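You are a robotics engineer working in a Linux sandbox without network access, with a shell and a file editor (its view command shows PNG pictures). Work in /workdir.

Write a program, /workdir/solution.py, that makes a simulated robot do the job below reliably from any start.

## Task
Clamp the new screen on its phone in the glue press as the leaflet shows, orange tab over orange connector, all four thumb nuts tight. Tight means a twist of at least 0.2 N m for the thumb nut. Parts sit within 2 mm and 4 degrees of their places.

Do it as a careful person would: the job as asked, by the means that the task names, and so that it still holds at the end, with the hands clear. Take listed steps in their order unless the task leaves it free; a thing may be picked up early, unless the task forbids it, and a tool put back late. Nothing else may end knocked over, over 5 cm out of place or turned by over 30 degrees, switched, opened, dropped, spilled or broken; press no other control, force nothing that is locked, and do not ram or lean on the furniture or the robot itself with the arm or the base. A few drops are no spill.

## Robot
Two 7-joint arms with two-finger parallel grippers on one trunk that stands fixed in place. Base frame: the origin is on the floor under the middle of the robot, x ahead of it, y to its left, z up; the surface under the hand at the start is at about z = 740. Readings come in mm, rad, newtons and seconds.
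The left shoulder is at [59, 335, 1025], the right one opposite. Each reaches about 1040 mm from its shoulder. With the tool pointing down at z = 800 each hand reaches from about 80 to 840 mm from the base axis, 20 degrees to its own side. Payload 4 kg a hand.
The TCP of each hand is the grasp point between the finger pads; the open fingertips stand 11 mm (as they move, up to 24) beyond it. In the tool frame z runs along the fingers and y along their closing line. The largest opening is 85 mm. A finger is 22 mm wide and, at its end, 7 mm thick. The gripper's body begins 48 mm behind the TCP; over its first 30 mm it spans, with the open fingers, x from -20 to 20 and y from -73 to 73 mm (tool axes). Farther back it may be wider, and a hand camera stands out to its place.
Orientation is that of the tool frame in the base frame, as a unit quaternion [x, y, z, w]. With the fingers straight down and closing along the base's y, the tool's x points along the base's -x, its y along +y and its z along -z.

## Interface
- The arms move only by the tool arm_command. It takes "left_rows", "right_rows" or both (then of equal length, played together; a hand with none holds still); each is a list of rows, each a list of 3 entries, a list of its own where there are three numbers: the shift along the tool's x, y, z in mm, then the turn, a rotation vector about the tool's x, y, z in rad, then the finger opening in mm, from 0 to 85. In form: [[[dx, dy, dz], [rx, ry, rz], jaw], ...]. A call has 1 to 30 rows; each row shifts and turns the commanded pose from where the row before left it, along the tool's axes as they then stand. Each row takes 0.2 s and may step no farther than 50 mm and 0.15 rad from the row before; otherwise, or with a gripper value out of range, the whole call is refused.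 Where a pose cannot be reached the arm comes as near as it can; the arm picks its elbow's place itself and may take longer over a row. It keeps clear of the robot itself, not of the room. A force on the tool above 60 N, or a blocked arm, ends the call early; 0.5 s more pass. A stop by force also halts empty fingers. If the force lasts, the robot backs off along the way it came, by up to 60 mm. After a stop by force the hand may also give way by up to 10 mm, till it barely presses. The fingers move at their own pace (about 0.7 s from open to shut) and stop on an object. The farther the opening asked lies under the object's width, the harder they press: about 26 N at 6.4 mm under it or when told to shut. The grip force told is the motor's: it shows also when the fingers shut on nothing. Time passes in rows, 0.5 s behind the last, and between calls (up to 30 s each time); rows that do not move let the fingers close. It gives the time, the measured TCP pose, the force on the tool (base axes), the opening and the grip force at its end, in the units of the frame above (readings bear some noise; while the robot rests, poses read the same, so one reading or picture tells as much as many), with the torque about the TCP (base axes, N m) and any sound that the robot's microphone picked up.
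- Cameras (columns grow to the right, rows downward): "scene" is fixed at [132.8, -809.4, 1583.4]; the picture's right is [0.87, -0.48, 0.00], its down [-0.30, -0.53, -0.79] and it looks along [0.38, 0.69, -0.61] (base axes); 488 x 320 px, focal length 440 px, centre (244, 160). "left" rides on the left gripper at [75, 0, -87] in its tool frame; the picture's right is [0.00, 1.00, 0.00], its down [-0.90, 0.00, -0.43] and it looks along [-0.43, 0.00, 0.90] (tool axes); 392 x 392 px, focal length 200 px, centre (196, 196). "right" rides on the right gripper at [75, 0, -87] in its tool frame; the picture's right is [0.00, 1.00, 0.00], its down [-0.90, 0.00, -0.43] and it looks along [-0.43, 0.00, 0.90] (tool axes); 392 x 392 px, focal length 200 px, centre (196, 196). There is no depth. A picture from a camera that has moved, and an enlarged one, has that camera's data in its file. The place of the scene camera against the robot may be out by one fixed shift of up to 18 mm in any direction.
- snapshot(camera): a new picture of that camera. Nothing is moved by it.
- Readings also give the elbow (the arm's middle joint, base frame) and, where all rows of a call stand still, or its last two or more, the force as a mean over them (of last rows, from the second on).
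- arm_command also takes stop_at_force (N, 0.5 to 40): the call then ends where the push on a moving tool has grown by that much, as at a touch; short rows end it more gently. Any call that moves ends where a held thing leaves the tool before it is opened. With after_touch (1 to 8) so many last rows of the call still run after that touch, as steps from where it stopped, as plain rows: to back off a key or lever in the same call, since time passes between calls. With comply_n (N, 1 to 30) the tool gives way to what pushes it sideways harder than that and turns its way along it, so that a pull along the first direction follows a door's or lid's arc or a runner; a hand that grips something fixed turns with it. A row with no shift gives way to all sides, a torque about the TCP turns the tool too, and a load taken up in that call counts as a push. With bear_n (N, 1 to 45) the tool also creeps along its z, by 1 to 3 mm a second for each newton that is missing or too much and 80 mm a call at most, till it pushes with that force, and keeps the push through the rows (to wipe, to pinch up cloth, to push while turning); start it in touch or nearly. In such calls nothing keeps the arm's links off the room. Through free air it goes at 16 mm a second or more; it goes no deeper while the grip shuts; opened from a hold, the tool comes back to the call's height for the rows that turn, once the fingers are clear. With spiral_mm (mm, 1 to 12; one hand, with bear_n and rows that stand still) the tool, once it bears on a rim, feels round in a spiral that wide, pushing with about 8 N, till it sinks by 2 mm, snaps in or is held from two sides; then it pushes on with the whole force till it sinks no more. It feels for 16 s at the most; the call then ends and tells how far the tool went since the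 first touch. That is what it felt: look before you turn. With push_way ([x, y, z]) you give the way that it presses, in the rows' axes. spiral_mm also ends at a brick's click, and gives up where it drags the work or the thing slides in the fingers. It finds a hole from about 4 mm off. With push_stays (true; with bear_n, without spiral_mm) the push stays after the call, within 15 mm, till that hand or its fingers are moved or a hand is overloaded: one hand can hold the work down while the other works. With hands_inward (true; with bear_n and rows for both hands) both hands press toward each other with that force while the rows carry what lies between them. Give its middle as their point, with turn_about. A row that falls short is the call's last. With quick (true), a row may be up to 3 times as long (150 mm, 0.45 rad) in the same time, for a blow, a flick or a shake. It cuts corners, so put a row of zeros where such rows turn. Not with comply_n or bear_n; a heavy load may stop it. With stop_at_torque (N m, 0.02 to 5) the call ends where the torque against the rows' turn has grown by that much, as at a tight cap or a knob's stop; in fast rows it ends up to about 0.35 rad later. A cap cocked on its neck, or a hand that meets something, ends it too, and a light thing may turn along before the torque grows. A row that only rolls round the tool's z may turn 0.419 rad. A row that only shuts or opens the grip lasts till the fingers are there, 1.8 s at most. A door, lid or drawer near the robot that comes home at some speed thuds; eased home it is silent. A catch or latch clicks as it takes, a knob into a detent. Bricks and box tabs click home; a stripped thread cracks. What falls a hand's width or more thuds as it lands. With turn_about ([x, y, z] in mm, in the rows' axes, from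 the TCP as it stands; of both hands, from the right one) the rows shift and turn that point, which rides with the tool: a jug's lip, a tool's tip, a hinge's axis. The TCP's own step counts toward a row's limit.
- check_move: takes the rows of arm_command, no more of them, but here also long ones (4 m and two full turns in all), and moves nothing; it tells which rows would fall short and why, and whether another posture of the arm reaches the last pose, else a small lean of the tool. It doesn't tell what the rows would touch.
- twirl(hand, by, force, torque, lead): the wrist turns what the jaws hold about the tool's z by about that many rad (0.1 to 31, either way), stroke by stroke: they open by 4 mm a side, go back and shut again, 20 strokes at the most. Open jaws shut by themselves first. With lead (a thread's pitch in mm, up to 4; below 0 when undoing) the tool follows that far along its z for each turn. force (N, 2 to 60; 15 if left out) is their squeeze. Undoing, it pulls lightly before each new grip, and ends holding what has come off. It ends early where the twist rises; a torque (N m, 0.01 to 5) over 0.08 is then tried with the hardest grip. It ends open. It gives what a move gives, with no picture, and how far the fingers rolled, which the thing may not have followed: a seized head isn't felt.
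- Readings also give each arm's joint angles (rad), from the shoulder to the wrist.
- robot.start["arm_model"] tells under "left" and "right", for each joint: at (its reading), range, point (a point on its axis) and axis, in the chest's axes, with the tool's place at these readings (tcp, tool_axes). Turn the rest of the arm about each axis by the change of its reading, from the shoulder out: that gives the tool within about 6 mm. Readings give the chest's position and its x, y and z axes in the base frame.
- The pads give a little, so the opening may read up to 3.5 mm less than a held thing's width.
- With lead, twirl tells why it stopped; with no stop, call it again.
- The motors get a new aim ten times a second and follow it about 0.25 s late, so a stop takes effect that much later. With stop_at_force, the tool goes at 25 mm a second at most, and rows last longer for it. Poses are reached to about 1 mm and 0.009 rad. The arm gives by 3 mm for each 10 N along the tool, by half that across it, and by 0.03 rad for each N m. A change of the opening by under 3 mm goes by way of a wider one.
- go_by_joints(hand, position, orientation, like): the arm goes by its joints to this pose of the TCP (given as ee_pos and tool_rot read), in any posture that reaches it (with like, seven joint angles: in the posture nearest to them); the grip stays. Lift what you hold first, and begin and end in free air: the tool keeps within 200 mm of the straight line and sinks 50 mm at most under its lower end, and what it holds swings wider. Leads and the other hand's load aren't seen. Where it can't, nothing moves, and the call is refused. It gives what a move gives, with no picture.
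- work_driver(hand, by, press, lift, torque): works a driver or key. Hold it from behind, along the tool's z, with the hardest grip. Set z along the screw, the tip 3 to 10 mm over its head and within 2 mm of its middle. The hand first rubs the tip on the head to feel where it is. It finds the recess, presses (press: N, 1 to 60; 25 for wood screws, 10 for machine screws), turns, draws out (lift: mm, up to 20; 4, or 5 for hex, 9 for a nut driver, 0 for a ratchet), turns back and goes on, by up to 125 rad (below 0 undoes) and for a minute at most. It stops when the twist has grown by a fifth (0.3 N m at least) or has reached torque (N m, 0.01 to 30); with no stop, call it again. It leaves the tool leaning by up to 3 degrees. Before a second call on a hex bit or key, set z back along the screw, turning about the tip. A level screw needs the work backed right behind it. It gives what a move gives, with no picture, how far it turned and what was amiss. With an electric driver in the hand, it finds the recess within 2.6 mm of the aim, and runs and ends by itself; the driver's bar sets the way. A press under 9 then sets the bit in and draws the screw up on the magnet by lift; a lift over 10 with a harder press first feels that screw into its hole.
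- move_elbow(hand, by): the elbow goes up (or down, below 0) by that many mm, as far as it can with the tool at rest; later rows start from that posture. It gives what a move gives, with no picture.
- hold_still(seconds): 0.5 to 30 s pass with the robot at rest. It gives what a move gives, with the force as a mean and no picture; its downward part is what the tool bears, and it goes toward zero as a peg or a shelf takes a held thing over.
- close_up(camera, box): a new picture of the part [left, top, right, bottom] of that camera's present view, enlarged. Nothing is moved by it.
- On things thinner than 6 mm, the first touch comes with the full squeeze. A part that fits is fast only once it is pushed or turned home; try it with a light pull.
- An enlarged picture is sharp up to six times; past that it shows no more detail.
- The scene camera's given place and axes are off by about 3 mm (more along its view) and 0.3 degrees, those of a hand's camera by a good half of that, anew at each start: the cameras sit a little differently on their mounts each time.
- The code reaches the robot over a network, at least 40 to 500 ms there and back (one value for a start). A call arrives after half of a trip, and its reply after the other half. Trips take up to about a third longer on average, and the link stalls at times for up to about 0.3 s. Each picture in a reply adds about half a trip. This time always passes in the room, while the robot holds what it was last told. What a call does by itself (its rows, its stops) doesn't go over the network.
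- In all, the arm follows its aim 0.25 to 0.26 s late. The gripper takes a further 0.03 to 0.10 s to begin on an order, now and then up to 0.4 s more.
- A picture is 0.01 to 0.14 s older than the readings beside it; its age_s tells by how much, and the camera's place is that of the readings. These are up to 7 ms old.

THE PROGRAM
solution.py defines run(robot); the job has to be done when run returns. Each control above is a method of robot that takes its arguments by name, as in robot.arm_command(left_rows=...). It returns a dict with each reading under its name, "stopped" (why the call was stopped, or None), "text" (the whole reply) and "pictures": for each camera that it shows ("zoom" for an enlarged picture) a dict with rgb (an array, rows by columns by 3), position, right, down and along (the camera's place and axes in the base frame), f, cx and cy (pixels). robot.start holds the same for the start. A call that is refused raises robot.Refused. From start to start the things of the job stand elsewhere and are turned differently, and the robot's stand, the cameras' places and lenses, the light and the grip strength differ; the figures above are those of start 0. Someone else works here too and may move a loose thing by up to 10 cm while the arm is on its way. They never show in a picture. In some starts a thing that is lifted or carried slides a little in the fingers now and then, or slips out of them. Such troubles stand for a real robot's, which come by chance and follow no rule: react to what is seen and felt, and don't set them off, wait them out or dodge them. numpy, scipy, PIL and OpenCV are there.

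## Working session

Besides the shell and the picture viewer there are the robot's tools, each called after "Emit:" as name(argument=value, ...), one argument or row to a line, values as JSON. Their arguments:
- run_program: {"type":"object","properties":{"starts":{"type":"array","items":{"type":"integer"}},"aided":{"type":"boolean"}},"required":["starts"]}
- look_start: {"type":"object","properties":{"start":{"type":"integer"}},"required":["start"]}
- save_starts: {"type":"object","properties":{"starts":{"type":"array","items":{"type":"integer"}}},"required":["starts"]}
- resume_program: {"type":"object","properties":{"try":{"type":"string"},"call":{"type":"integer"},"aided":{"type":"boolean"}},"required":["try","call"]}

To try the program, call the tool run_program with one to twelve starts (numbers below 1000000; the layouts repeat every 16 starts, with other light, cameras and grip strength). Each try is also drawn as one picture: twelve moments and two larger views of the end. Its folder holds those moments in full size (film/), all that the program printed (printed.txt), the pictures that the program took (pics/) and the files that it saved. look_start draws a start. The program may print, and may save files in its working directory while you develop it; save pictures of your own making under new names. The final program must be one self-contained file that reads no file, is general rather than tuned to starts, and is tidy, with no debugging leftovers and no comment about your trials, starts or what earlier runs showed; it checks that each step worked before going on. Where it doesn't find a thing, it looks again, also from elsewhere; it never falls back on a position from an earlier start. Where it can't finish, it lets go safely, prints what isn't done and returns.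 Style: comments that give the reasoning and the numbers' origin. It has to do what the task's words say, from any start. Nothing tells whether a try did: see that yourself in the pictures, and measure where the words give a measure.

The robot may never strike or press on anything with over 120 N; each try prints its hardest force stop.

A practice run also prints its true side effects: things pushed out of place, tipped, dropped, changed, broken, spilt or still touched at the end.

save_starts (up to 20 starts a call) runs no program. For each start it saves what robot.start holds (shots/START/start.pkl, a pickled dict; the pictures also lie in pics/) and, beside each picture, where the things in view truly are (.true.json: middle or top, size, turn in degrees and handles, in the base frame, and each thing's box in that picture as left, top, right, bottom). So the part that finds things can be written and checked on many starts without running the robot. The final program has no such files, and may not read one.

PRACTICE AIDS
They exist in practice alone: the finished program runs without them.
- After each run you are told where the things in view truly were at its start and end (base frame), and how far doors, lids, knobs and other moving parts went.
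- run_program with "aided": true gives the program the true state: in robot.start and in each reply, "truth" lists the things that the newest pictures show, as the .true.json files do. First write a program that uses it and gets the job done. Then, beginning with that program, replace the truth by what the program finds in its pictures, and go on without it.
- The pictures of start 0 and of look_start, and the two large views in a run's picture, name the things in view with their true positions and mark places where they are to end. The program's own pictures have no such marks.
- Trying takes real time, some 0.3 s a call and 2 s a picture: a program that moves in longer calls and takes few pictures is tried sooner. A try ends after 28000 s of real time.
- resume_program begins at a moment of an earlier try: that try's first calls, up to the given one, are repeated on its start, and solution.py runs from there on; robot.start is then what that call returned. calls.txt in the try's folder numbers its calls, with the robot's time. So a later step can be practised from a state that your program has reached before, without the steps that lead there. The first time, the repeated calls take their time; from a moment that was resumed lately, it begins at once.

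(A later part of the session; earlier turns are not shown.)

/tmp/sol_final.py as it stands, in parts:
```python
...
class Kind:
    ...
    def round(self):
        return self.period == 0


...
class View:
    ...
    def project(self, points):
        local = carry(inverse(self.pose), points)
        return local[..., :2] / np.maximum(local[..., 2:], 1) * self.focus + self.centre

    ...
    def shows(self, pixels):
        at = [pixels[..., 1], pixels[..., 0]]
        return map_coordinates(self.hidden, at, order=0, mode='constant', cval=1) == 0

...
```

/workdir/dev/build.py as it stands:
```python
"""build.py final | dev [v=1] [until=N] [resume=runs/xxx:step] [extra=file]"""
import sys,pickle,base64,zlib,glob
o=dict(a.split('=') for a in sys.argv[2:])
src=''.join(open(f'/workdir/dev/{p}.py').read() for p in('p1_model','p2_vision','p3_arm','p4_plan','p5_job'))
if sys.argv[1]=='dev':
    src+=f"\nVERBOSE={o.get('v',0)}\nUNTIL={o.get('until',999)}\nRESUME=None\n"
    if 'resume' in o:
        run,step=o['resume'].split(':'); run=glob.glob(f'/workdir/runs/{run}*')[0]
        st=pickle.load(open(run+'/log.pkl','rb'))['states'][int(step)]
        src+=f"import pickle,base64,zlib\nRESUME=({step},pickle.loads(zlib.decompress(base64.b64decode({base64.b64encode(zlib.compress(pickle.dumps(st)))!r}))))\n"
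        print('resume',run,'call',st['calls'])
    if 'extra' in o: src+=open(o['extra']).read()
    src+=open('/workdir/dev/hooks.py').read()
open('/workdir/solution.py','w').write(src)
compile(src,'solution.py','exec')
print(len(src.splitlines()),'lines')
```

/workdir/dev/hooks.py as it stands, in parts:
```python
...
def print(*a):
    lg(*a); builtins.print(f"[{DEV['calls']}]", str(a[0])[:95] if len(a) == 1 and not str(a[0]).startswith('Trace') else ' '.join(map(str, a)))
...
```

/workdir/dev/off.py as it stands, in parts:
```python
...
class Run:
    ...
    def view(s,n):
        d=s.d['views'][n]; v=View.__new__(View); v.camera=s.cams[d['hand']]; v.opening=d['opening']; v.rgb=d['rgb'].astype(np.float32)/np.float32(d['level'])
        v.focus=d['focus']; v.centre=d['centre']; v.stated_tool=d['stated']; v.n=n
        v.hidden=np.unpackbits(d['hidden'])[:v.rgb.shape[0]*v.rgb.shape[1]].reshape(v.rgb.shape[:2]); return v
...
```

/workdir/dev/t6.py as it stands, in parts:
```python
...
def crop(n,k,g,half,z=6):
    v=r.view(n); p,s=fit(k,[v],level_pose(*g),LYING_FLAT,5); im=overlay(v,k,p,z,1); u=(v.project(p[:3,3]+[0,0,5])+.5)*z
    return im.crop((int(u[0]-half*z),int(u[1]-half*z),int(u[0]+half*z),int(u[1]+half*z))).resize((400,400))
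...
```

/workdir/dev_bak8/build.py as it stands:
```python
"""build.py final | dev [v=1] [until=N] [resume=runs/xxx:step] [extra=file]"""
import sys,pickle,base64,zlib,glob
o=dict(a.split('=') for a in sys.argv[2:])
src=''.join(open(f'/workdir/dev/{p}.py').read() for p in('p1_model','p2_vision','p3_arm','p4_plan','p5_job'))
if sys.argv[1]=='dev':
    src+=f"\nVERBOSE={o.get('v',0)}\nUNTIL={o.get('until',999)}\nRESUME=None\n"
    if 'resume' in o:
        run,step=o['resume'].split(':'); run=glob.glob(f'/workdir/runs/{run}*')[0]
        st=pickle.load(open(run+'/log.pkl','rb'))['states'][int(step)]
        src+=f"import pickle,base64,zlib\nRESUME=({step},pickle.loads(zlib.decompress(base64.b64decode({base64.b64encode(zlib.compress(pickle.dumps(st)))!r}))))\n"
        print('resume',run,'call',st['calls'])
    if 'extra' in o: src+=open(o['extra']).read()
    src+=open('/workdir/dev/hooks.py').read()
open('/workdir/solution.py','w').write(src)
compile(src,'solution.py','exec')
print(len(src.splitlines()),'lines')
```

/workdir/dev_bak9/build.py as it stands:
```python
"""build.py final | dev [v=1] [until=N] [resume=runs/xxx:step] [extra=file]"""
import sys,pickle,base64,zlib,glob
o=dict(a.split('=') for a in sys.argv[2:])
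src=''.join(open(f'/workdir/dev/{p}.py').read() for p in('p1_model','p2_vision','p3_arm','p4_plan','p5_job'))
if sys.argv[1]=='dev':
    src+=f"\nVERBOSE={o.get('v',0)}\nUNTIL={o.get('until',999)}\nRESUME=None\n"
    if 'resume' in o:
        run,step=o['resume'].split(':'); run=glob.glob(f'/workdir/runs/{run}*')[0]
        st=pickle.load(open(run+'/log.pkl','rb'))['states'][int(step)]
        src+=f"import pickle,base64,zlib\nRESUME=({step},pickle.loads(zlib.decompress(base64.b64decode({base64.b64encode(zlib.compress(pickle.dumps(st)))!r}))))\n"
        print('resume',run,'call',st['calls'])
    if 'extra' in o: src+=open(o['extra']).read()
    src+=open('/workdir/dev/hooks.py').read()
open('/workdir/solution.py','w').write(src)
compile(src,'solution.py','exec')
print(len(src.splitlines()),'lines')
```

Emit:
run_program(
  starts=[134,135,136,137,138,139,140,141,142,143,144,145],
)

```text
start 134: the program ran to its end; ended at 1935 s after 986 calls; force stops 0; side effects: none; picture: runs/032_start134/film.png
truly, at the start (base frame, mm): phone mould middle [706.0, 247.0, 751.0], turned 110.0 degrees; open phone middle [605.0, 304.0, 757.0], turned -96.0 degrees; replacement screen middle [515.0, 313.0, 754.0], turned -96.0 degrees; pressure pad middle [463.0, 108.0, 744.0], turned 112.0 degrees; press plate middle [645.0, -181.0, 756.0], turned -59.0 degrees; rubber buffer middle [622.0, 152.0, 745.0], turned 132.0 degrees; rubber buffer middle [492.0, -157.0, 745.0], turned -47.0 degrees; rubber buffer middle [760.0, -110.0, 745.0], turned -156.0 degrees; rubber buffer middle [449.0, -292.0, 745.0], turned 151.0 degrees; thumb nut middle [753.0, -10.0, 747.0], turned 162.0 degrees; thumb nut middle [753.0, 56.0, 747.0], turned 124.0 degrees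; thumb nut middle [475.0, -29.0, 747.0], turned -96.0 degrees; thumb nut middle [527.0, -245.0, 747.0], turned 25.0 degrees; screen parts board middle [605.0, 304.0, 746.0], turned -96.0 degrees; leaflet middle [904.0, 81.0, 873.0], turned -92.0 degrees
truly, at the end (base frame, mm): phone mould middle [625.0, 50.0, 757.0], turned 90.0 degrees; open phone middle [626.0, 50.0, 762.0], turned -90.0 degrees; replacement screen middle [625.0, 51.0, 766.0], turned -90.0 degrees; pressure pad middle [625.0, 51.0, 772.0], turned 90.0 degrees; press plate middle [626.0, 51.0, 793.0], turned -90.0 degrees; rubber buffer middle [671.0, 94.0, 790.0], turned -54.0 degrees; rubber buffer middle [672.0, 6.0, 790.0], turned -89.0 degrees; rubber buffer middle [579.0, 6.0, 790.0], turned -92.0 degrees; thumb nut middle [753.0, -10.0, 747.0], turned 162.0 degrees; thumb nut middle [753.0, 56.0, 747.0], turned 124.0 degrees; thumb nut middle [450.0, -101.0, 747.0], turned -27.0 degrees; thumb nut middle [527.0, -245.0, 747.0], turned 25.0 degrees; screen parts board middle [605.0, 304.0, 746.0], turned -96.0 degrees; loan phone middle [678.0, -475.0, 814.0], turned -90.0 degrees; loan phone middle [726.0, -475.0, 814.0], turned -90.0 degrees; loan phone middle [774.0, -475.0, 814.0], turned -90.0 degrees
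[64] phone: DROP [ -5 147]
[85] phone: the phone is no longer where it was
[139] screen: DROP [2 0]
[349] buffers: DROP [ -56 -100]
[363]   push buffer [-138. -205.  -12.] [30. 12.]
[441] buffers: the right arm was stopped in row 9 (right hand): the held thing left the tool; the com
[510] nuts: DROP [47 43]
[615] nuts: a thumb nut does not take the thread
[730] nuts: a thumb nut does not take the thread
[848] nuts: a thumb nut does not take the thread
[970] nuts: a thumb nut does not take the thread
[986] 
KeyError: 'given up'

[986] END call 986 t 1935 real 3147

start 135: the program ran to its end; ended at 1622 s after 886 calls; force stops 0; side effects: none; picture: runs/032_start135/film.png
truly, at the start (base frame, mm): phone mould middle [739.0, 438.0, 750.0], turned -105.0 degrees; open phone middle [653.0, 348.0, 757.0], turned -94.0 degrees; replacement screen middle [563.0, 355.0, 754.0], turned -94.0 degrees; pressure pad middle [574.0, 181.0, 744.0], turned -85.0 degrees; press plate middle [779.0, -98.0, 756.0], turned 7.0 degrees; rubber buffer middle [740.0, 215.0, 745.0], turned 140.0 degrees; rubber buffer middle [672.0, -129.0, 745.0], turned -100.0 degrees; rubber buffer middle [622.0, -222.0, 745.0], turned -167.0 degrees; rubber buffer middle [581.0, -31.0, 745.0], turned 112.0 degrees; thumb nut middle [526.0, -167.0, 747.0], turned 87.0 degrees; thumb nut middle [757.0, 38.0, 747.0], turned 104.0 degrees; thumb nut middle [531.0, 25.0, 747.0], turned 179.0 degrees; thumb nut middle [757.0, -264.0, 747.0], turned 17.0 degrees; screen parts board middle [653.0, 348.0, 746.0], turned -94.0 degrees
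truly, at the end (base frame, mm): 
[155] pad: DROP [-101  127]
[260] buffers: DROP [ 65 115]
[325] buffers: DROP [-47  40]
[340]   push buffer [ -58. -222.  -12.] [-32.  -0.]
[413] nuts: DROP [-145  -77]
[513] nuts: DROP [-45 -46]
[627] nuts: a thumb nut does not take the thread
[744] nuts: a thumb nut does not take the thread
[760] nuts: no thumb nut is found
[870] nuts: a thumb nut does not take the thread
[886] 
KeyError: 'given up'

[886] END call 886 t 1622 real 2748

start 136: the program ran to its end; ended at 2134 s after 1077 calls; force stops 0; side effects: gp nut3 on the floor; picture: runs/032_start136/film.png
truly, at the start (base frame, mm): phone mould middle [727.0, 323.0, 749.0], turned -14.0 degrees; open phone middle [552.0, 275.0, 757.0], turned -91.0 degrees; replacement screen middle [462.0, 276.0, 754.0], turned -91.0 degrees; pressure pad middle [532.0, -97.0, 744.0], turned -23.0 degrees; press plate middle [686.0, -183.0, 756.0], turned 96.0 degrees; rubber buffer middle [549.0, 77.0, 745.0], turned -99.0 degrees; rubber buffer middle [722.0, -35.0, 745.0], turned -161.0 degrees; rubber buffer middle [453.0, 41.0, 745.0], turned 132.0 degrees; rubber buffer middle [600.0, -288.0, 745.0], turned -109.0 degrees; thumb nut middle [478.0, -241.0, 747.0], turned -42.0 degrees; thumb nut middle [499.0, -174.0, 747.0], turned -104.0 degrees; thumb nut middle [653.0, -51.0, 747.0], turned -62.0 degrees; thumb nut middle [508.0, 24.0, 747.0], turned -41.0 degrees; screen parts board middle [552.0, 275.0, 746.0], turned -91.0 degrees
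truly, at the end (base frame, mm): phone mould middle [625.0, 50.0, 757.0], turned -90.0 degrees; open phone middle [625.0, 50.0, 762.0], turned -90.0 degrees; replacement screen middle [625.0, 51.0, 766.0], turned -90.0 degrees; pressure pad middle [625.0, 50.0, 772.0], turned -90.0 degrees; press plate middle [624.0, 50.0, 793.0], turned 90.0 degrees; rubber buffer middle [672.0, 94.0, 790.0], turned -141.0 degrees; rubber buffer middle [672.0, 6.0, 790.0], turned 97.0 degrees; rubber buffer middle [578.0, 93.0, 790.0], turned -110.0 degrees; rubber buffer middle [578.0, 6.0, 790.0], turned -124.0 degrees; thumb nut middle [672.0, 6.0, 807.0], turned 174.0 degrees; thumb nut middle [569.0, -208.0, 747.0], turned 159.0 degrees; thumb nut middle [672.0, 94.0, 807.0], turned 80.0 degrees; thumb nut middle [392.0, 195.0, 7.0], turned -10.0 degrees; screen parts board middle [552.0, 275.0, 746.0], turned -91.0 degrees; loan phone middle [678.0, -475.0, 814.0], turned -90.0 degrees; loan phone middle [726.0, -475.0, 814.0], turned -90.0 degrees
[40] mould: DROP [ 62 210]
[105] phone: DROP [0 0]
[162] screen: DROP [  0 110]
[336] plate: DROP [ 21 -80]
[525] nuts: DROP [49 46]
[543] nuts: the thumb nut has been moved
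[611] nuts: DROP [-54   3]
[722] nuts: a thumb nut does not take the thread
[840] nuts: a thumb nut does not take the thread
[959] nuts: a thumb nut does not take the thread
[1061] nuts: a thumb nut does not take the thread
[1077] 
KeyError: 'given up'

[1077] END call 1077 t 2133 real 3664

start 137: the program ran to its end; ended at 1833 s after 902 calls; force stops 0; side effects: none; picture: runs/032_start137/film.png
truly, at the start (base frame, mm): phone mould middle [754.0, 262.0, 751.0], turned 73.0 degrees; open phone middle [640.0, 260.0, 757.0], turned -111.0 degrees; replacement screen middle [556.0, 292.0, 754.0], turned -111.0 degrees; pressure pad middle [511.0, 30.0, 744.0], turned -50.0 degrees; press plate middle [741.0, -158.0, 756.0], turned -95.0 degrees; rubber buffer middle [543.0, -145.0, 745.0], turned -6.0 degrees; rubber buffer middle [546.0, -186.0, 745.0], turned 102.0 degrees; rubber buffer middle [496.0, -116.0, 745.0], turned 38.0 degrees; rubber buffer middle [535.0, -96.0, 745.0], turned -76.0 degrees; thumb nut middle [761.0, -49.0, 747.0], turned 29.0 degrees; thumb nut middle [669.0, -266.0, 747.0], turned 16.0 degrees; thumb nut middle [609.0, -213.0, 747.0], turned 135.0 degrees; thumb nut middle [634.0, -130.0, 747.0], turned -113.0 degrees; screen parts board middle [640.0, 260.0, 746.0], turned -111.0 degrees
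truly, at the end (base frame, mm): 
[38] mould: DROP [1 0]
[115] screen: DROP [-118  244]
[189] pad: DROP [-164  -19]
[220] pad: the left arm was stopped in row 5 (left hand): the held thing left the tool; the commanded
[272] plate: DROP [-3 -4]
[504] nuts: DROP [ -66 -261]
[533] nuts: no thumb nut is found
[636] nuts: a thumb nut does not take the thread
[752] nuts: a thumb nut does not take the thread
[768] nuts: no thumb nut is found
[886] nuts: a thumb nut does not take the thread
[902] 
KeyError: 'given up'

[902] END call 902 t 1833 real 3147

start 138: the program ran to its end; ended at 1052 s after 560 calls; force stops 0; side effects: none; picture: runs/032_start138/film.png
truly, at the start (base frame, mm): phone mould middle [737.0, 320.0, 751.0], turned 179.0 degrees; open phone middle [631.0, 283.0, 757.0], turned -91.0 degrees; replacement screen middle [541.0, 284.0, 754.0], turned -91.0 degrees; pressure pad middle [522.0, 107.0, 744.0], turned 77.0 degrees; press plate middle [694.0, -197.0, 756.0], turned 76.0 degrees; rubber buffer middle [557.0, -103.0, 745.0], turned 115.0 degrees; rubber buffer middle [584.0, -144.0, 745.0], turned 131.0 degrees; rubber buffer middle [439.0, -262.0, 745.0], turned 127.0 degrees; rubber buffer middle [429.0, -221.0, 745.0], turned -146.0 degrees; thumb nut middle [531.0, -242.0, 747.0], turned -13.0 degrees; thumb nut middle [494.0, -42.0, 747.0], turned -86.0 degrees; thumb nut middle [582.0, -284.0, 747.0], turned 73.0 degrees; thumb nut middle [684.0, -71.0, 747.0], turned 13.0 degrees; loan phone middle [678.0, -475.0, 814.0], turned -90.0 degrees; loan phone middle [726.0, -475.0, 814.0], turned -90.0 degrees; screen parts board middle [631.0, 283.0, 746.0], turned -91.0 degrees
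truly, at the end (base frame, mm): phone mould middle [625.0, 50.0, 757.0], turned 90.0 degrees; open phone middle [625.0, 50.0, 762.0], turned -90.0 degrees; replacement screen middle [625.0, 50.0, 766.0], turned -90.0 degrees; pressure pad middle [625.0, 50.0, 772.0], turned 90.0 degrees; press plate middle [625.0, 50.0, 793.0], turned 90.0 degrees; rubber buffer middle [672.0, 94.0, 790.0], turned 138.0 degrees; rubber buffer middle [672.0, 6.0, 790.0], turned 144.0 degrees; rubber buffer middle [579.0, 6.0, 790.0], turned -118.0 degrees; thumb nut middle [672.0, 6.0, 807.0], turned -139.0 degrees; thumb nut middle [672.0, 94.0, 807.0], turned 167.0 degrees; thumb nut middle [578.0, 6.0, 807.0], turned -92.0 degrees; thumb nut middle [578.0, 94.0, 807.0], turned -131.0 degrees; screen parts board middle [631.0, 283.0, 746.0], turned -91.0 degrees; loan phone middle [678.0, -475.0, 814.0], turned -90.0 degrees; loan phone middle [726.0, -475.0, 814.0], turned -90.0 degrees; charging adapter middle [690.0, -630.0, 752.0], turned -90.0 degrees
[40] mould: DROP [1 0]
[69] mould: the left arm was stopped in row 3 (left hand): the held thing left the tool; the command
[150] screen: DROP [  1 107]
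[235] pad: DROP [-108   37]
[286] plate: DROP [0 1]
[560] The screen is clamped on its phone, with all four thumb nuts tight.
[560] END call 560 t 1052 real 1987

start 139: the program ran to its end; ended at 1655 s after 817 calls; force stops 0; side effects: none; picture: runs/032_start139/film.png
truly, at the start (base frame, mm): phone mould middle [689.0, 293.0, 751.0], turned 84.0 degrees; open phone middle [581.0, 307.0, 757.0], turned -82.0 degrees; replacement screen middle [492.0, 295.0, 754.0], turned -82.0 degrees; pressure pad middle [487.0, -15.0, 744.0], turned -37.0 degrees; press plate middle [667.0, -181.0, 756.0], turned -96.0 degrees; rubber buffer middle [506.0, -295.0, 745.0], turned -6.0 degrees; rubber buffer middle [550.0, 143.0, 745.0], turned -99.0 degrees; rubber buffer middle [741.0, 1.0, 745.0], turned 16.0 degrees; rubber buffer middle [458.0, -203.0, 745.0], turned 164.0 degrees; thumb nut middle [434.0, 155.0, 747.0], turned 176.0 degrees; thumb nut middle [725.0, -295.0, 747.0], turned -147.0 degrees; thumb nut middle [536.0, -236.0, 747.0], turned -136.0 degrees; thumb nut middle [560.0, -167.0, 747.0], turned 2.0 degrees; screen parts board middle [581.0, 307.0, 746.0], turned -82.0 degrees
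truly, at the end (base frame, mm): phone mould middle [625.0, 50.0, 757.0], turned 90.0 degrees; open phone middle [625.0, 50.0, 762.0], turned -90.0 degrees; replacement screen middle [626.0, 50.0, 766.0], turned -90.0 degrees; pressure pad middle [624.0, 49.0, 772.0], turned -90.0 degrees; press plate middle [625.0, 50.0, 793.0], turned -90.0 degrees; rubber buffer middle [579.0, 94.0, 790.0], turned 89.0 degrees; rubber buffer middle [672.0, 94.0, 790.0], turned -90.0 degrees; rubber buffer middle [579.0, 6.0, 790.0], turned 8.0 degrees; rubber buffer middle [672.0, 5.0, 790.0], turned -152.0 degrees; thumb nut middle [672.0, 94.0, 807.0], turned 33.0 degrees; thumb nut middle [672.0, 6.0, 807.0], turned 96.0 degrees; thumb nut middle [578.0, 94.0, 807.0], turned 160.0 degrees; thumb nut middle [578.0, 6.0, 807.0], turned -95.0 degrees; screen parts board middle [581.0, 307.0, 746.0], turned -82.0 degrees; loan phone middle [678.0, -475.0, 814.0], turned -90.0 degrees; loan phone middle [726.0, -475.0, 814.0], turned -90.0 degrees
[40] mould: DROP [  0 114]
[118] screen: DROP [-54 163]
[431] pad: the pressure pad has been moved
[479] plate: DROP [ 0 -1]
[512] plate: the press plate has met something on its way down
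[639] buffers: DROP [-54   2]
[721] nuts: DROP [ 101 -344]
[781] nuts: DROP [-50 -84]
[817] The screen is clamped on its phone, with all four thumb nuts tight.
[817] END call 817 t 1654 real 2728

start 140: the program ran to its end; ended at 1706 s after 790 calls; force stops 0; side effects: none; picture: runs/032_start140/film.png
truly, at the start (base frame, mm): phone mould middle [722.0, 374.0, 751.0], turned -138.0 degrees; open phone middle [626.0, 305.0, 757.0], turned -70.0 degrees; replacement screen middle [542.0, 273.0, 754.0], turned -70.0 degrees; pressure pad middle [745.0, -72.0, 744.0], turned 95.0 degrees; press plate middle [801.0, -253.0, 756.0], turned -11.0 degrees; rubber buffer middle [491.0, -75.0, 745.0], turned 0.0 degrees; rubber buffer middle [558.0, -72.0, 745.0], turned 58.0 degrees; rubber buffer middle [508.0, 28.0, 745.0], turned -29.0 degrees; rubber buffer middle [673.0, -90.0, 745.0], turned 47.0 degrees; thumb nut middle [590.0, -188.0, 747.0], turned -69.0 degrees; thumb nut middle [583.0, 50.0, 747.0], turned -111.0 degrees; thumb nut middle [771.0, 33.0, 747.0], turned -104.0 degrees; thumb nut middle [532.0, -120.0, 747.0], turned 98.0 degrees; screen parts board middle [626.0, 305.0, 746.0], turned -70.0 degrees
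truly, at the end (base frame, mm): phone mould middle [675.0, 100.0, 757.0], turned -90.0 degrees; open phone middle [675.0, 101.0, 762.0], turned -90.0 degrees; replacement screen middle [675.0, 100.0, 766.0], turned -90.0 degrees; pressure pad middle [675.0, 101.0, 772.0], turned 90.0 degrees; press plate middle [675.0, 101.0, 793.0], turned -90.0 degrees; rubber buffer middle [628.0, 144.0, 790.0], turned 8.0 degrees; rubber buffer middle [722.0, 144.0, 790.0], turned 117.0 degrees; rubber buffer middle [721.0, 56.0, 790.0], turned -32.0 degrees; rubber buffer middle [628.0, 56.0, 790.0], turned 82.0 degrees; thumb nut middle [590.0, -188.0, 747.0], turned -69.0 degrees; thumb nut middle [722.0, 144.0, 807.0], turned 129.0 degrees; thumb nut middle [771.0, 33.0, 747.0], turned -104.0 degrees; thumb nut middle [512.0, -190.0, 747.0], turned 18.0 degrees; loan phone middle [728.0, -425.0, 814.0], turned -90.0 degrees; loan phone middle [776.0, -425.0, 814.0], turned -90.0 degrees; loan phone middle [824.0, -425.0, 814.0], turned -90.0 degrees
[39] mould: DROP [ 23 195]
[173] pad: DROP [-1  0]
[355] nuts: DROP [ 45 -42]
[451] nuts: a thumb nut does not take the thread
[559] nuts: a thumb nut does not take the thread
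[663] nuts: a thumb nut does not take the thread
[774] nuts: a thumb nut does not take the thread
[790] 
KeyError: 'given up'

[790] END call 790 t 1705 real 3238

start 141: the program ran to its end; ended at 1574 s after 724 calls; force stops 0; side effects: none; picture: runs/032_start141/film.png
truly, at the start (base frame, mm): phone mould middle [619.0, 405.0, 750.0], turned -46.0 degrees; open phone middle [504.0, 316.0, 757.0], turned -93.0 degrees; replacement screen middle [414.0, 320.0, 754.0], turned -93.0 degrees; pressure pad middle [387.0, -54.0, 744.0], turned -137.0 degrees; press plate middle [590.0, -137.0, 756.0], turned 76.0 degrees; rubber buffer middle [344.0, 58.0, 745.0], turned -68.0 degrees; rubber buffer middle [534.0, -268.0, 745.0], turned 19.0 degrees; rubber buffer middle [481.0, -92.0, 745.0], turned -34.0 degrees; rubber buffer middle [443.0, -304.0, 745.0], turned -164.0 degrees; thumb nut middle [353.0, -224.0, 747.0], turned 105.0 degrees; thumb nut middle [390.0, -273.0, 747.0], turned 81.0 degrees; thumb nut middle [476.0, -241.0, 747.0], turned 37.0 degrees; thumb nut middle [417.0, -196.0, 747.0], turned -116.0 degrees; screen parts board middle [504.0, 316.0, 746.0], turned -93.0 degrees; loan phone middle [578.0, -475.0, 814.0], turned -90.0 degrees; loan phone middle [626.0, -475.0, 814.0], turned -90.0 degrees
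truly, at the end (base frame, mm): phone mould middle [525.0, 50.0, 757.0], turned -90.0 degrees; open phone middle [525.0, 50.0, 762.0], turned -90.0 degrees; replacement screen middle [525.0, 51.0, 766.0], turned -90.0 degrees; pressure pad middle [526.0, 50.0, 772.0], turned -90.0 degrees; press plate middle [525.0, 50.0, 793.0], turned 89.0 degrees; rubber buffer middle [572.0, 94.0, 790.0], turned -36.0 degrees; rubber buffer middle [478.0, 95.0, 790.0], turned -8.0 degrees; rubber buffer middle [478.0, 7.0, 790.0], turned 151.0 degrees; thumb nut middle [478.0, 6.0, 807.0], turned 139.0 degrees; thumb nut middle [478.0, 94.0, 807.0], turned 100.0 degrees; screen parts board middle [504.0, 316.0, 746.0], turned -93.0 degrees; loan phone middle [578.0, -475.0, 814.0], turned -90.0 degrees; loan phone middle [626.0, -475.0, 814.0], turned -90.0 degrees; loan phone middle [674.0, -475.0, 814.0], turned -90.0 degrees; charging adapter middle [590.0, -630.0, 752.0], turned -90.0 degrees; phone holder middle [650.0, -475.0, 757.0], turned -90.0 degrees
[45] mould: DROP [  0 106]
[131] phone: DROP [ -3 112]
[151] phone: no phone is found
[219] screen: the left arm was stopped in row 2 (left hand): the held thing left the tool; the comman
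[312] pad: DROP [  -2 -108]
[344] pad: the right arm was stopped in row 2 (right hand): the held thing left the tool; the command
[552] nuts: DROP [ -50 -291]
[573] nuts: the right arm was stopped in row 7 (right hand): the held thing left the tool; the comman
[638] nuts: DROP [-105 -101]
[687] nuts: DROP [   6 -110]
[724] The screen is clamped on its phone, with all four thumb nuts tight.
[724] END call 724 t 1574 real 2703

start 142: the program ran to its end; ended at 1840 s after 911 calls; force stops 0; side effects: none; picture: runs/032_start142/film.png
truly, at the start (base frame, mm): phone mould middle [746.0, 389.0, 749.0], turned 22.0 degrees; open phone middle [601.0, 308.0, 757.0], turned -83.0 degrees; replacement screen middle [511.0, 297.0, 754.0], turned -83.0 degrees; pressure pad middle [736.0, 53.0, 744.0], turned 87.0 degrees; press plate middle [680.0, -162.0, 756.0], turned 80.0 degrees; rubber buffer middle [480.0, -137.0, 745.0], turned -121.0 degrees; rubber buffer middle [433.0, 64.0, 745.0], turned -35.0 degrees; rubber buffer middle [440.0, -181.0, 745.0], turned 46.0 degrees; rubber buffer middle [438.0, -326.0, 745.0], turned -2.0 degrees; thumb nut middle [602.0, 170.0, 747.0], turned 134.0 degrees; thumb nut middle [494.0, 22.0, 747.0], turned -39.0 degrees; thumb nut middle [496.0, -78.0, 747.0], turned -37.0 degrees; thumb nut middle [603.0, -306.0, 747.0], turned 142.0 degrees; screen parts board middle [601.0, 308.0, 746.0], turned -83.0 degrees
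truly, at the end (base frame, mm): phone mould middle [625.0, 50.0, 757.0], turned -90.0 degrees; open phone middle [625.0, 49.0, 762.0], turned -90.0 degrees; replacement screen middle [625.0, 49.0, 766.0], turned -90.0 degrees; pressure pad middle [625.0, 49.0, 772.0], turned 90.0 degrees; press plate middle [625.0, 50.0, 793.0], turned 89.0 degrees; rubber buffer middle [579.0, 94.0, 790.0], turned -96.0 degrees; thumb nut middle [672.0, 94.0, 807.0], turned -12.0 degrees; thumb nut middle [672.0, 6.0, 807.0], turned 149.0 degrees; thumb nut middle [571.0, -100.0, 747.0], turned 162.0 degrees; thumb nut middle [578.0, 94.0, 807.0], turned 4.0 degrees; loan phone middle [678.0, -475.0, 814.0], turned -90.0 degrees; loan phone middle [726.0, -475.0, 814.0], turned -90.0 degrees; loan phone middle [774.0, -475.0, 814.0], turned -90.0 degrees; screen parts board middle [601.0, 308.0, 746.0], turned -83.0 degrees; loan phone middle [822.0, -475.0, 814.0], turned -90.0 degrees; phone holder middle [750.0, -475.0, 757.0], turned -90.0 degrees
[38] mould: DROP [ 18 147]
[87] phone: DROP [-2 -1]
[146] screen: DROP [-113  247]
[401] nuts: DROP [ 45 -43]
[444] nuts: DROP [ 19 -19]
[478] nuts: no thumb nut is found
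[540] nuts: the thumb nut is not in the fingers
[649] nuts: a thumb nut does not take the thread
[775] nuts: a thumb nut does not take the thread
[895] nuts: a thumb nut does not take the thread
[911] 
KeyError: 'given up'

[911] END call 911 t 1840 real 3267

start 143: the program ran to its end; ended at 977 s after 591 calls; force stops 0; side effects: none; picture: runs/032_start143/film.png
truly, at the start (base frame, mm): phone mould middle [764.0, 362.0, 751.0], turned 113.0 degrees; open phone middle [635.0, 360.0, 757.0], turned -87.0 degrees; replacement screen middle [545.0, 355.0, 754.0], turned -87.0 degrees; pressure pad middle [531.0, 52.0, 744.0], turned -106.0 degrees; press plate middle [749.0, -123.0, 756.0], turned -75.0 degrees; rubber buffer middle [816.0, 56.0, 745.0], turned 11.0 degrees; rubber buffer middle [520.0, 198.0, 745.0], turned 12.0 degrees; rubber buffer middle [624.0, -31.0, 745.0], turned 93.0 degrees; rubber buffer middle [488.0, -152.0, 745.0], turned 151.0 degrees; thumb nut middle [469.0, 194.0, 747.0], turned 115.0 degrees; thumb nut middle [683.0, -252.0, 747.0], turned -162.0 degrees; thumb nut middle [616.0, -74.0, 747.0], turned 72.0 degrees; thumb nut middle [592.0, -243.0, 747.0], turned -128.0 degrees; screen parts board middle [635.0, 360.0, 746.0], turned -87.0 degrees
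truly, at the end (base frame, mm): phone mould middle [675.0, 100.0, 757.0], turned 90.0 degrees; open phone middle [675.0, 100.0, 762.0], turned -90.0 degrees; replacement screen middle [675.0, 100.0, 766.0], turned -90.0 degrees; pressure pad middle [676.0, 100.0, 772.0], turned -90.0 degrees; press plate middle [676.0, 100.0, 793.0], turned -90.0 degrees; rubber buffer middle [628.0, 56.0, 790.0], turned 42.0 degrees; rubber buffer middle [722.0, 144.0, 790.0], turned -65.0 degrees; rubber buffer middle [629.0, 144.0, 790.0], turned -131.0 degrees; rubber buffer middle [722.0, 56.0, 790.0], turned 177.0 degrees; thumb nut middle [722.0, 144.0, 807.0], turned -9.0 degrees; thumb nut middle [722.0, 56.0, 807.0], turned 85.0 degrees; thumb nut middle [739.0, -24.0, 752.0], turned -21.0 degrees; thumb nut middle [628.0, 144.0, 807.0], turned 170.0 degrees; screen parts board middle [635.0, 360.0, 746.0], turned -87.0 degrees; loan phone middle [728.0, -425.0, 814.0], turned -90.0 degrees; leaflet middle [947.0, 172.0, 873.0], turned -90.0 degrees
[39] mould: DROP [ -1 114]
[96] phone: DROP [ -1 112]
[237] pad: DROP [-147  107]
[314] buffers: DROP [28 10]
[356] buffers: DROP [ -21 -104]
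[370]   push buffer [-107. -163.  -12.] [-12.  30.]
[485] nuts: DROP [ 44 -41]
[535] nuts: no thumb nut is found
[547] nuts: no thumb nut is found
[558] nuts: no thumb nut is found
[569] nuts: no thumb nut is found
[580] nuts: no thumb nut is found
[591] 
KeyError: 'given up'

[591] END call 591 t 976 real 1702

start 144: the program ran to its end; ended at 2211 s after 1012 calls; force stops 0; side effects: none; picture: runs/032_start144/film.png
truly, at the start (base frame, mm): phone mould middle [782.0, 179.0, 748.0], turned -89.0 degrees; open phone middle [640.0, 315.0, 757.0], turned -90.0 degrees; replacement screen middle [550.0, 316.0, 754.0], turned -90.0 degrees; pressure pad middle [549.0, 129.0, 744.0], turned 171.0 degrees; press plate middle [683.0, -119.0, 756.0], turned -100.0 degrees; rubber buffer middle [592.0, -8.0, 745.0], turned -31.0 degrees; rubber buffer middle [546.0, 4.0, 745.0], turned 49.0 degrees; rubber buffer middle [646.0, -223.0, 745.0], turned 11.0 degrees; rubber buffer middle [541.0, 57.0, 745.0], turned 112.0 degrees; thumb nut middle [477.0, 202.0, 747.0], turned 96.0 degrees; thumb nut middle [641.0, 201.0, 747.0], turned -168.0 degrees; thumb nut middle [487.0, -241.0, 747.0], turned 176.0 degrees; thumb nut middle [671.0, -5.0, 747.0], turned -110.0 degrees; screen parts board middle [640.0, 315.0, 746.0], turned -90.0 degrees; loan phone middle [728.0, -425.0, 814.0], turned -90.0 degrees; charging adapter middle [740.0, -580.0, 752.0], turned -90.0 degrees
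truly, at the end (base frame, mm): phone mould middle [675.0, 100.0, 757.0], turned -90.0 degrees; open phone middle [676.0, 100.0, 762.0], turned -90.0 degrees; replacement screen middle [676.0, 101.0, 766.0], turned -90.0 degrees; pressure pad middle [675.0, 100.0, 772.0], turned 90.0 degrees; press plate middle [676.0, 100.0, 793.0], turned -90.0 degrees; rubber buffer middle [628.0, 144.0, 790.0], turned -19.0 degrees; rubber buffer middle [721.0, 144.0, 790.0], turned -39.0 degrees; rubber buffer middle [628.0, 56.0, 790.0], turned -32.0 degrees; rubber buffer middle [722.0, 55.0, 790.0], turned -88.0 degrees; thumb nut middle [722.0, 144.0, 807.0], turned -52.0 degrees; thumb nut middle [722.0, 56.0, 807.0], turned 121.0 degrees; thumb nut middle [628.0, 56.0, 807.0], turned 45.0 degrees; thumb nut middle [628.0, 144.0, 807.0], turned -144.0 degrees; screen parts board middle [640.0, 315.0, 746.0], turned -90.0 degrees; loan phone middle [728.0, -425.0, 814.0], turned -90.0 degrees
[62] mould: DROP [   1 -114]
[117] phone: the left arm was stopped in row 3 (left hand): the held thing left the tool; the command
[187] screen: DROP [2 0]
[295] plate: DROP [-2 -6]
[437] buffers: DROP [-13  16]
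[453]   push buffer [-81.  -9. -12.] [ -0. -55.]
[472]   push buffer [-81. -16. -12.] [ -0. -55.]
[491]   push buffer [-81. -23. -12.] [ -0. -55.]
[510]   push buffer [-82. -30. -12.] [ -0. -55.]
[529]   push buffer [-82. -37. -12.] [ -0. -55.]
[548]   push buffer [-82. -37. -12.] [ -0. -55.]
[567]   push buffer [-82. -37. -12.] [ -0. -55.]
[586]   push buffer [-83. -44. -12.] [ -0. -55.]
[631]   push buffer [-81. -45. -12.] [ -0. -55.]
[651]   push buffer [-82. -59. -12.] [-23.  23.]
[670]   push buffer [-83. -51. -12.] [-23.  23.]
[688]   push buffer [-83. -51. -12.] [-23.  23.]
[708]   push buffer [-86. -48. -12.] [-12. -30.]
[728]   push buffer [-86. -49. -12.] [-23.  23.]
[747]   push buffer [-87. -47. -12.] [-23.  23.]
[766]   push buffer [-119.   -3.  -12.] [-23. -23.]
[793] buffers: DROP [ 51 -44]
[972] nuts: DROP [-46 -43]
[1012] The screen is clamped on its phone, with all four thumb nuts tight.
[1012] END call 1012 t 2211 real 3364

start 145: the program ran to its end; ended at 1329 s after 659 calls; force stops 0; side effects: none; picture: runs/032_start145/film.png
truly, at the start (base frame, mm): phone mould middle [702.0, 378.0, 751.0], turned 98.0 degrees; open phone middle [582.0, 383.0, 757.0], turned -81.0 degrees; replacement screen middle [493.0, 369.0, 754.0], turned -81.0 degrees; pressure pad middle [481.0, 99.0, 744.0], turned -24.0 degrees; press plate middle [679.0, -14.0, 756.0], turned 95.0 degrees; rubber buffer middle [453.0, 212.0, 745.0], turned 87.0 degrees; rubber buffer middle [557.0, -170.0, 745.0], turned 116.0 degrees; rubber buffer middle [715.0, -139.0, 745.0], turned 29.0 degrees; rubber buffer middle [605.0, -129.0, 745.0], turned 14.0 degrees; thumb nut middle [478.0, -189.0, 747.0], turned 26.0 degrees; thumb nut middle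 [714.0, 179.0, 747.0], turned -127.0 degrees; thumb nut middle [557.0, -102.0, 747.0], turned -16.0 degrees; thumb nut middle [490.0, -91.0, 747.0], turned -177.0 degrees; screen parts board middle [582.0, 383.0, 746.0], turned -81.0 degrees; loan phone middle [678.0, -375.0, 814.0], turned -90.0 degrees
truly, at the end (base frame, mm): phone mould middle [625.0, 150.0, 757.0], turned 90.0 degrees; open phone middle [625.0, 150.0, 762.0], turned -90.0 degrees; replacement screen middle [625.0, 150.0, 766.0], turned -90.0 degrees; pressure pad middle [625.0, 151.0, 772.0], turned -90.0 degrees; press plate middle [624.0, 150.0, 793.0], turned 90.0 degrees; rubber buffer middle [672.0, 194.0, 790.0], turned 73.0 degrees; rubber buffer middle [577.0, 106.0, 790.0], turned -6.0 degrees; rubber buffer middle [671.0, 106.0, 790.0], turned 43.0 degrees; thumb nut middle [578.0, 106.0, 807.0], turned -85.0 degrees; thumb nut middle [672.0, 194.0, 807.0], turned -137.0 degrees; thumb nut middle [578.0, 194.0, 807.0], turned -119.0 degrees; thumb nut middle [672.0, 106.0, 807.0], turned 79.0 degrees; screen parts board middle [582.0, 383.0, 746.0], turned -81.0 degrees; loan phone middle [678.0, -375.0, 814.0], turned -90.0 degrees; charging adapter middle [690.0, -530.0, 752.0], turned -90.0 degrees; loan phone middle [726.0, -375.0, 814.0], turned -90.0 degrees
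[42] mould: DROP [0 0]
[144] screen: DROP [ -3 106]
[196] screen: the screen is not in the fingers
[236] screen: the screen is not in the fingers
[305] pad: DROP [-144  -52]
[375] plate: DROP [-4  0]
[659] The screen is clamped on its phone, with all four thumb nuts tight.
[659] END call 659 t 1329 real 2332
```

```bash
cd /workdir; python3 dev/build.py final; cp -r dev dev_bak9; cat > /tmp/nv.py <<'E'
import sys; sys.path.insert(0,'/workdir/dev')
from off import *
ims=[]
for n,after in (('134',510),('135',513),('136',611),('137',533),('140',355),('142',540)):
    r=Run('032_start'+n)
    es=[e for e in r.log if e['kind']=='thumb nut' and len(e['views'])==1 and e['views'][0]>after]
    first=[e for e in es if tuple(e['spread'])[2]==0.3][0]
    v=r.view(first['views'][0]); ims.append(Image.fromarray((255*np.clip(v.rgb*v.camera.level/255,0,1)**.5).astype(np.uint8)).resize((200,200)))
    print(n,[(e['views'][0],tuple(e['spread'])[2],round(e['pose'][2,3]-e['guess'][2,3],1),round(e['share'],2)) for e in es[:6]])
r=Run('032_start143'); k=sorted(r.d['views'])
for n in k[-12:]:
    v=r.view(n); px=v.project(np.array([739,-24,752.]))
    if v.shows(px[None])[0] and 20<px[0]<372 and 20<px[1]<372 and len(ims)<10:
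        im=Image.fromarray((255*np.clip(v.rgb*v.camera.level/255,0,1)**.5).astype(np.uint8)); x,y=px.round(); ims.append(im.crop((x-35,y-35,x+35,y+35)).resize((200,200),Image.BICUBIC))
W=Image.new('RGB',(1000,400))
for i,im in enumerate(ims): W.paste(im,(200*(i%5),200*(i//5)))
W.save('/workdir/pics/m1.png')
E
python3 /tmp/nv.py
```

```text
2093 lines
134 [(525, 0.02, np.float64(-0.0), np.float64(0.71)), (525, 5, np.float64(-4.2), np.float64(1.0)), (527, 0.3, np.float64(0.0), np.float64(1.0)), (533, 1.5, np.float64(-0.1), np.float64(1.0)), (535, 1.5, np.float64(0.2), np.float64(0.94)), (543, 1.5, np.float64(-0.2), np.float64(1.0))]
135 [(527, 0.02, np.float64(-0.0), np.float64(0.98)), (529, 0.3, np.float64(-0.3), np.float64(0.83)), (535, 1.5, np.float64(-2.6), np.float64(1.0)), (537, 1.5, np.float64(-0.5), np.float64(0.97)), (546, 1.5, np.float64(-0.2), np.float64(1.0)), (555, 1.5, np.float64(-0.1), np.float64(1.0))]
136 [(625, 0.02, np.float64(-0.0), np.float64(0.94)), (628, 0.3, np.float64(-0.4), np.float64(0.69)), (633, 1.5, np.float64(-3.2), np.float64(1.0)), (635, 1.5, np.float64(-0.5), np.float64(0.87)), (644, 1.5, np.float64(-0.1), np.float64(1.0)), (654, 1.5, np.float64(-0.0), np.float64(1.0))]
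137 [(550, 0.02, np.float64(-0.0), np.float64(0.9)), (550, 5, np.float64(-3.8), np.float64(0.94)), (552, 0.3, np.float64(-0.5), np.float64(0.81)), (561, 1.5, np.float64(-3.2), np.float64(1.0)), (563, 1.5, np.float64(-0.5), np.float64(0.91)), (570, 1.5, np.float64(1.1), np.float64(1.0))]
140 [(370, 0.02, np.float64(-0.0), np.float64(1.0)), (372, 0.3, np.float64(0.0), np.float64(1.0)), (377, 1.5, np.float64(0.1), np.float64(1.0)), (379, 1.5, np.float64(0.2), np.float64(0.94)), (385, 1.5, np.float64(-0.0), np.float64(1.0)), (391, 1.5, np.float64(0.4), np.float64(1.0))]
142 [(554, 0.02, np.float64(-0.0), np.float64(0.98)), (556, 0.3, np.float64(-0.4), np.float64(0.71)), (561, 1.5, np.float64(-2.8), np.float64(0.97)), (563, 1.5, np.float64(-0.4), np.float64(0.95)), (578, 1.5, np.float64(-0.2), np.float64(0.97)), (587, 1.5, np.float64(-0.1), np.float64(0.95))]
```

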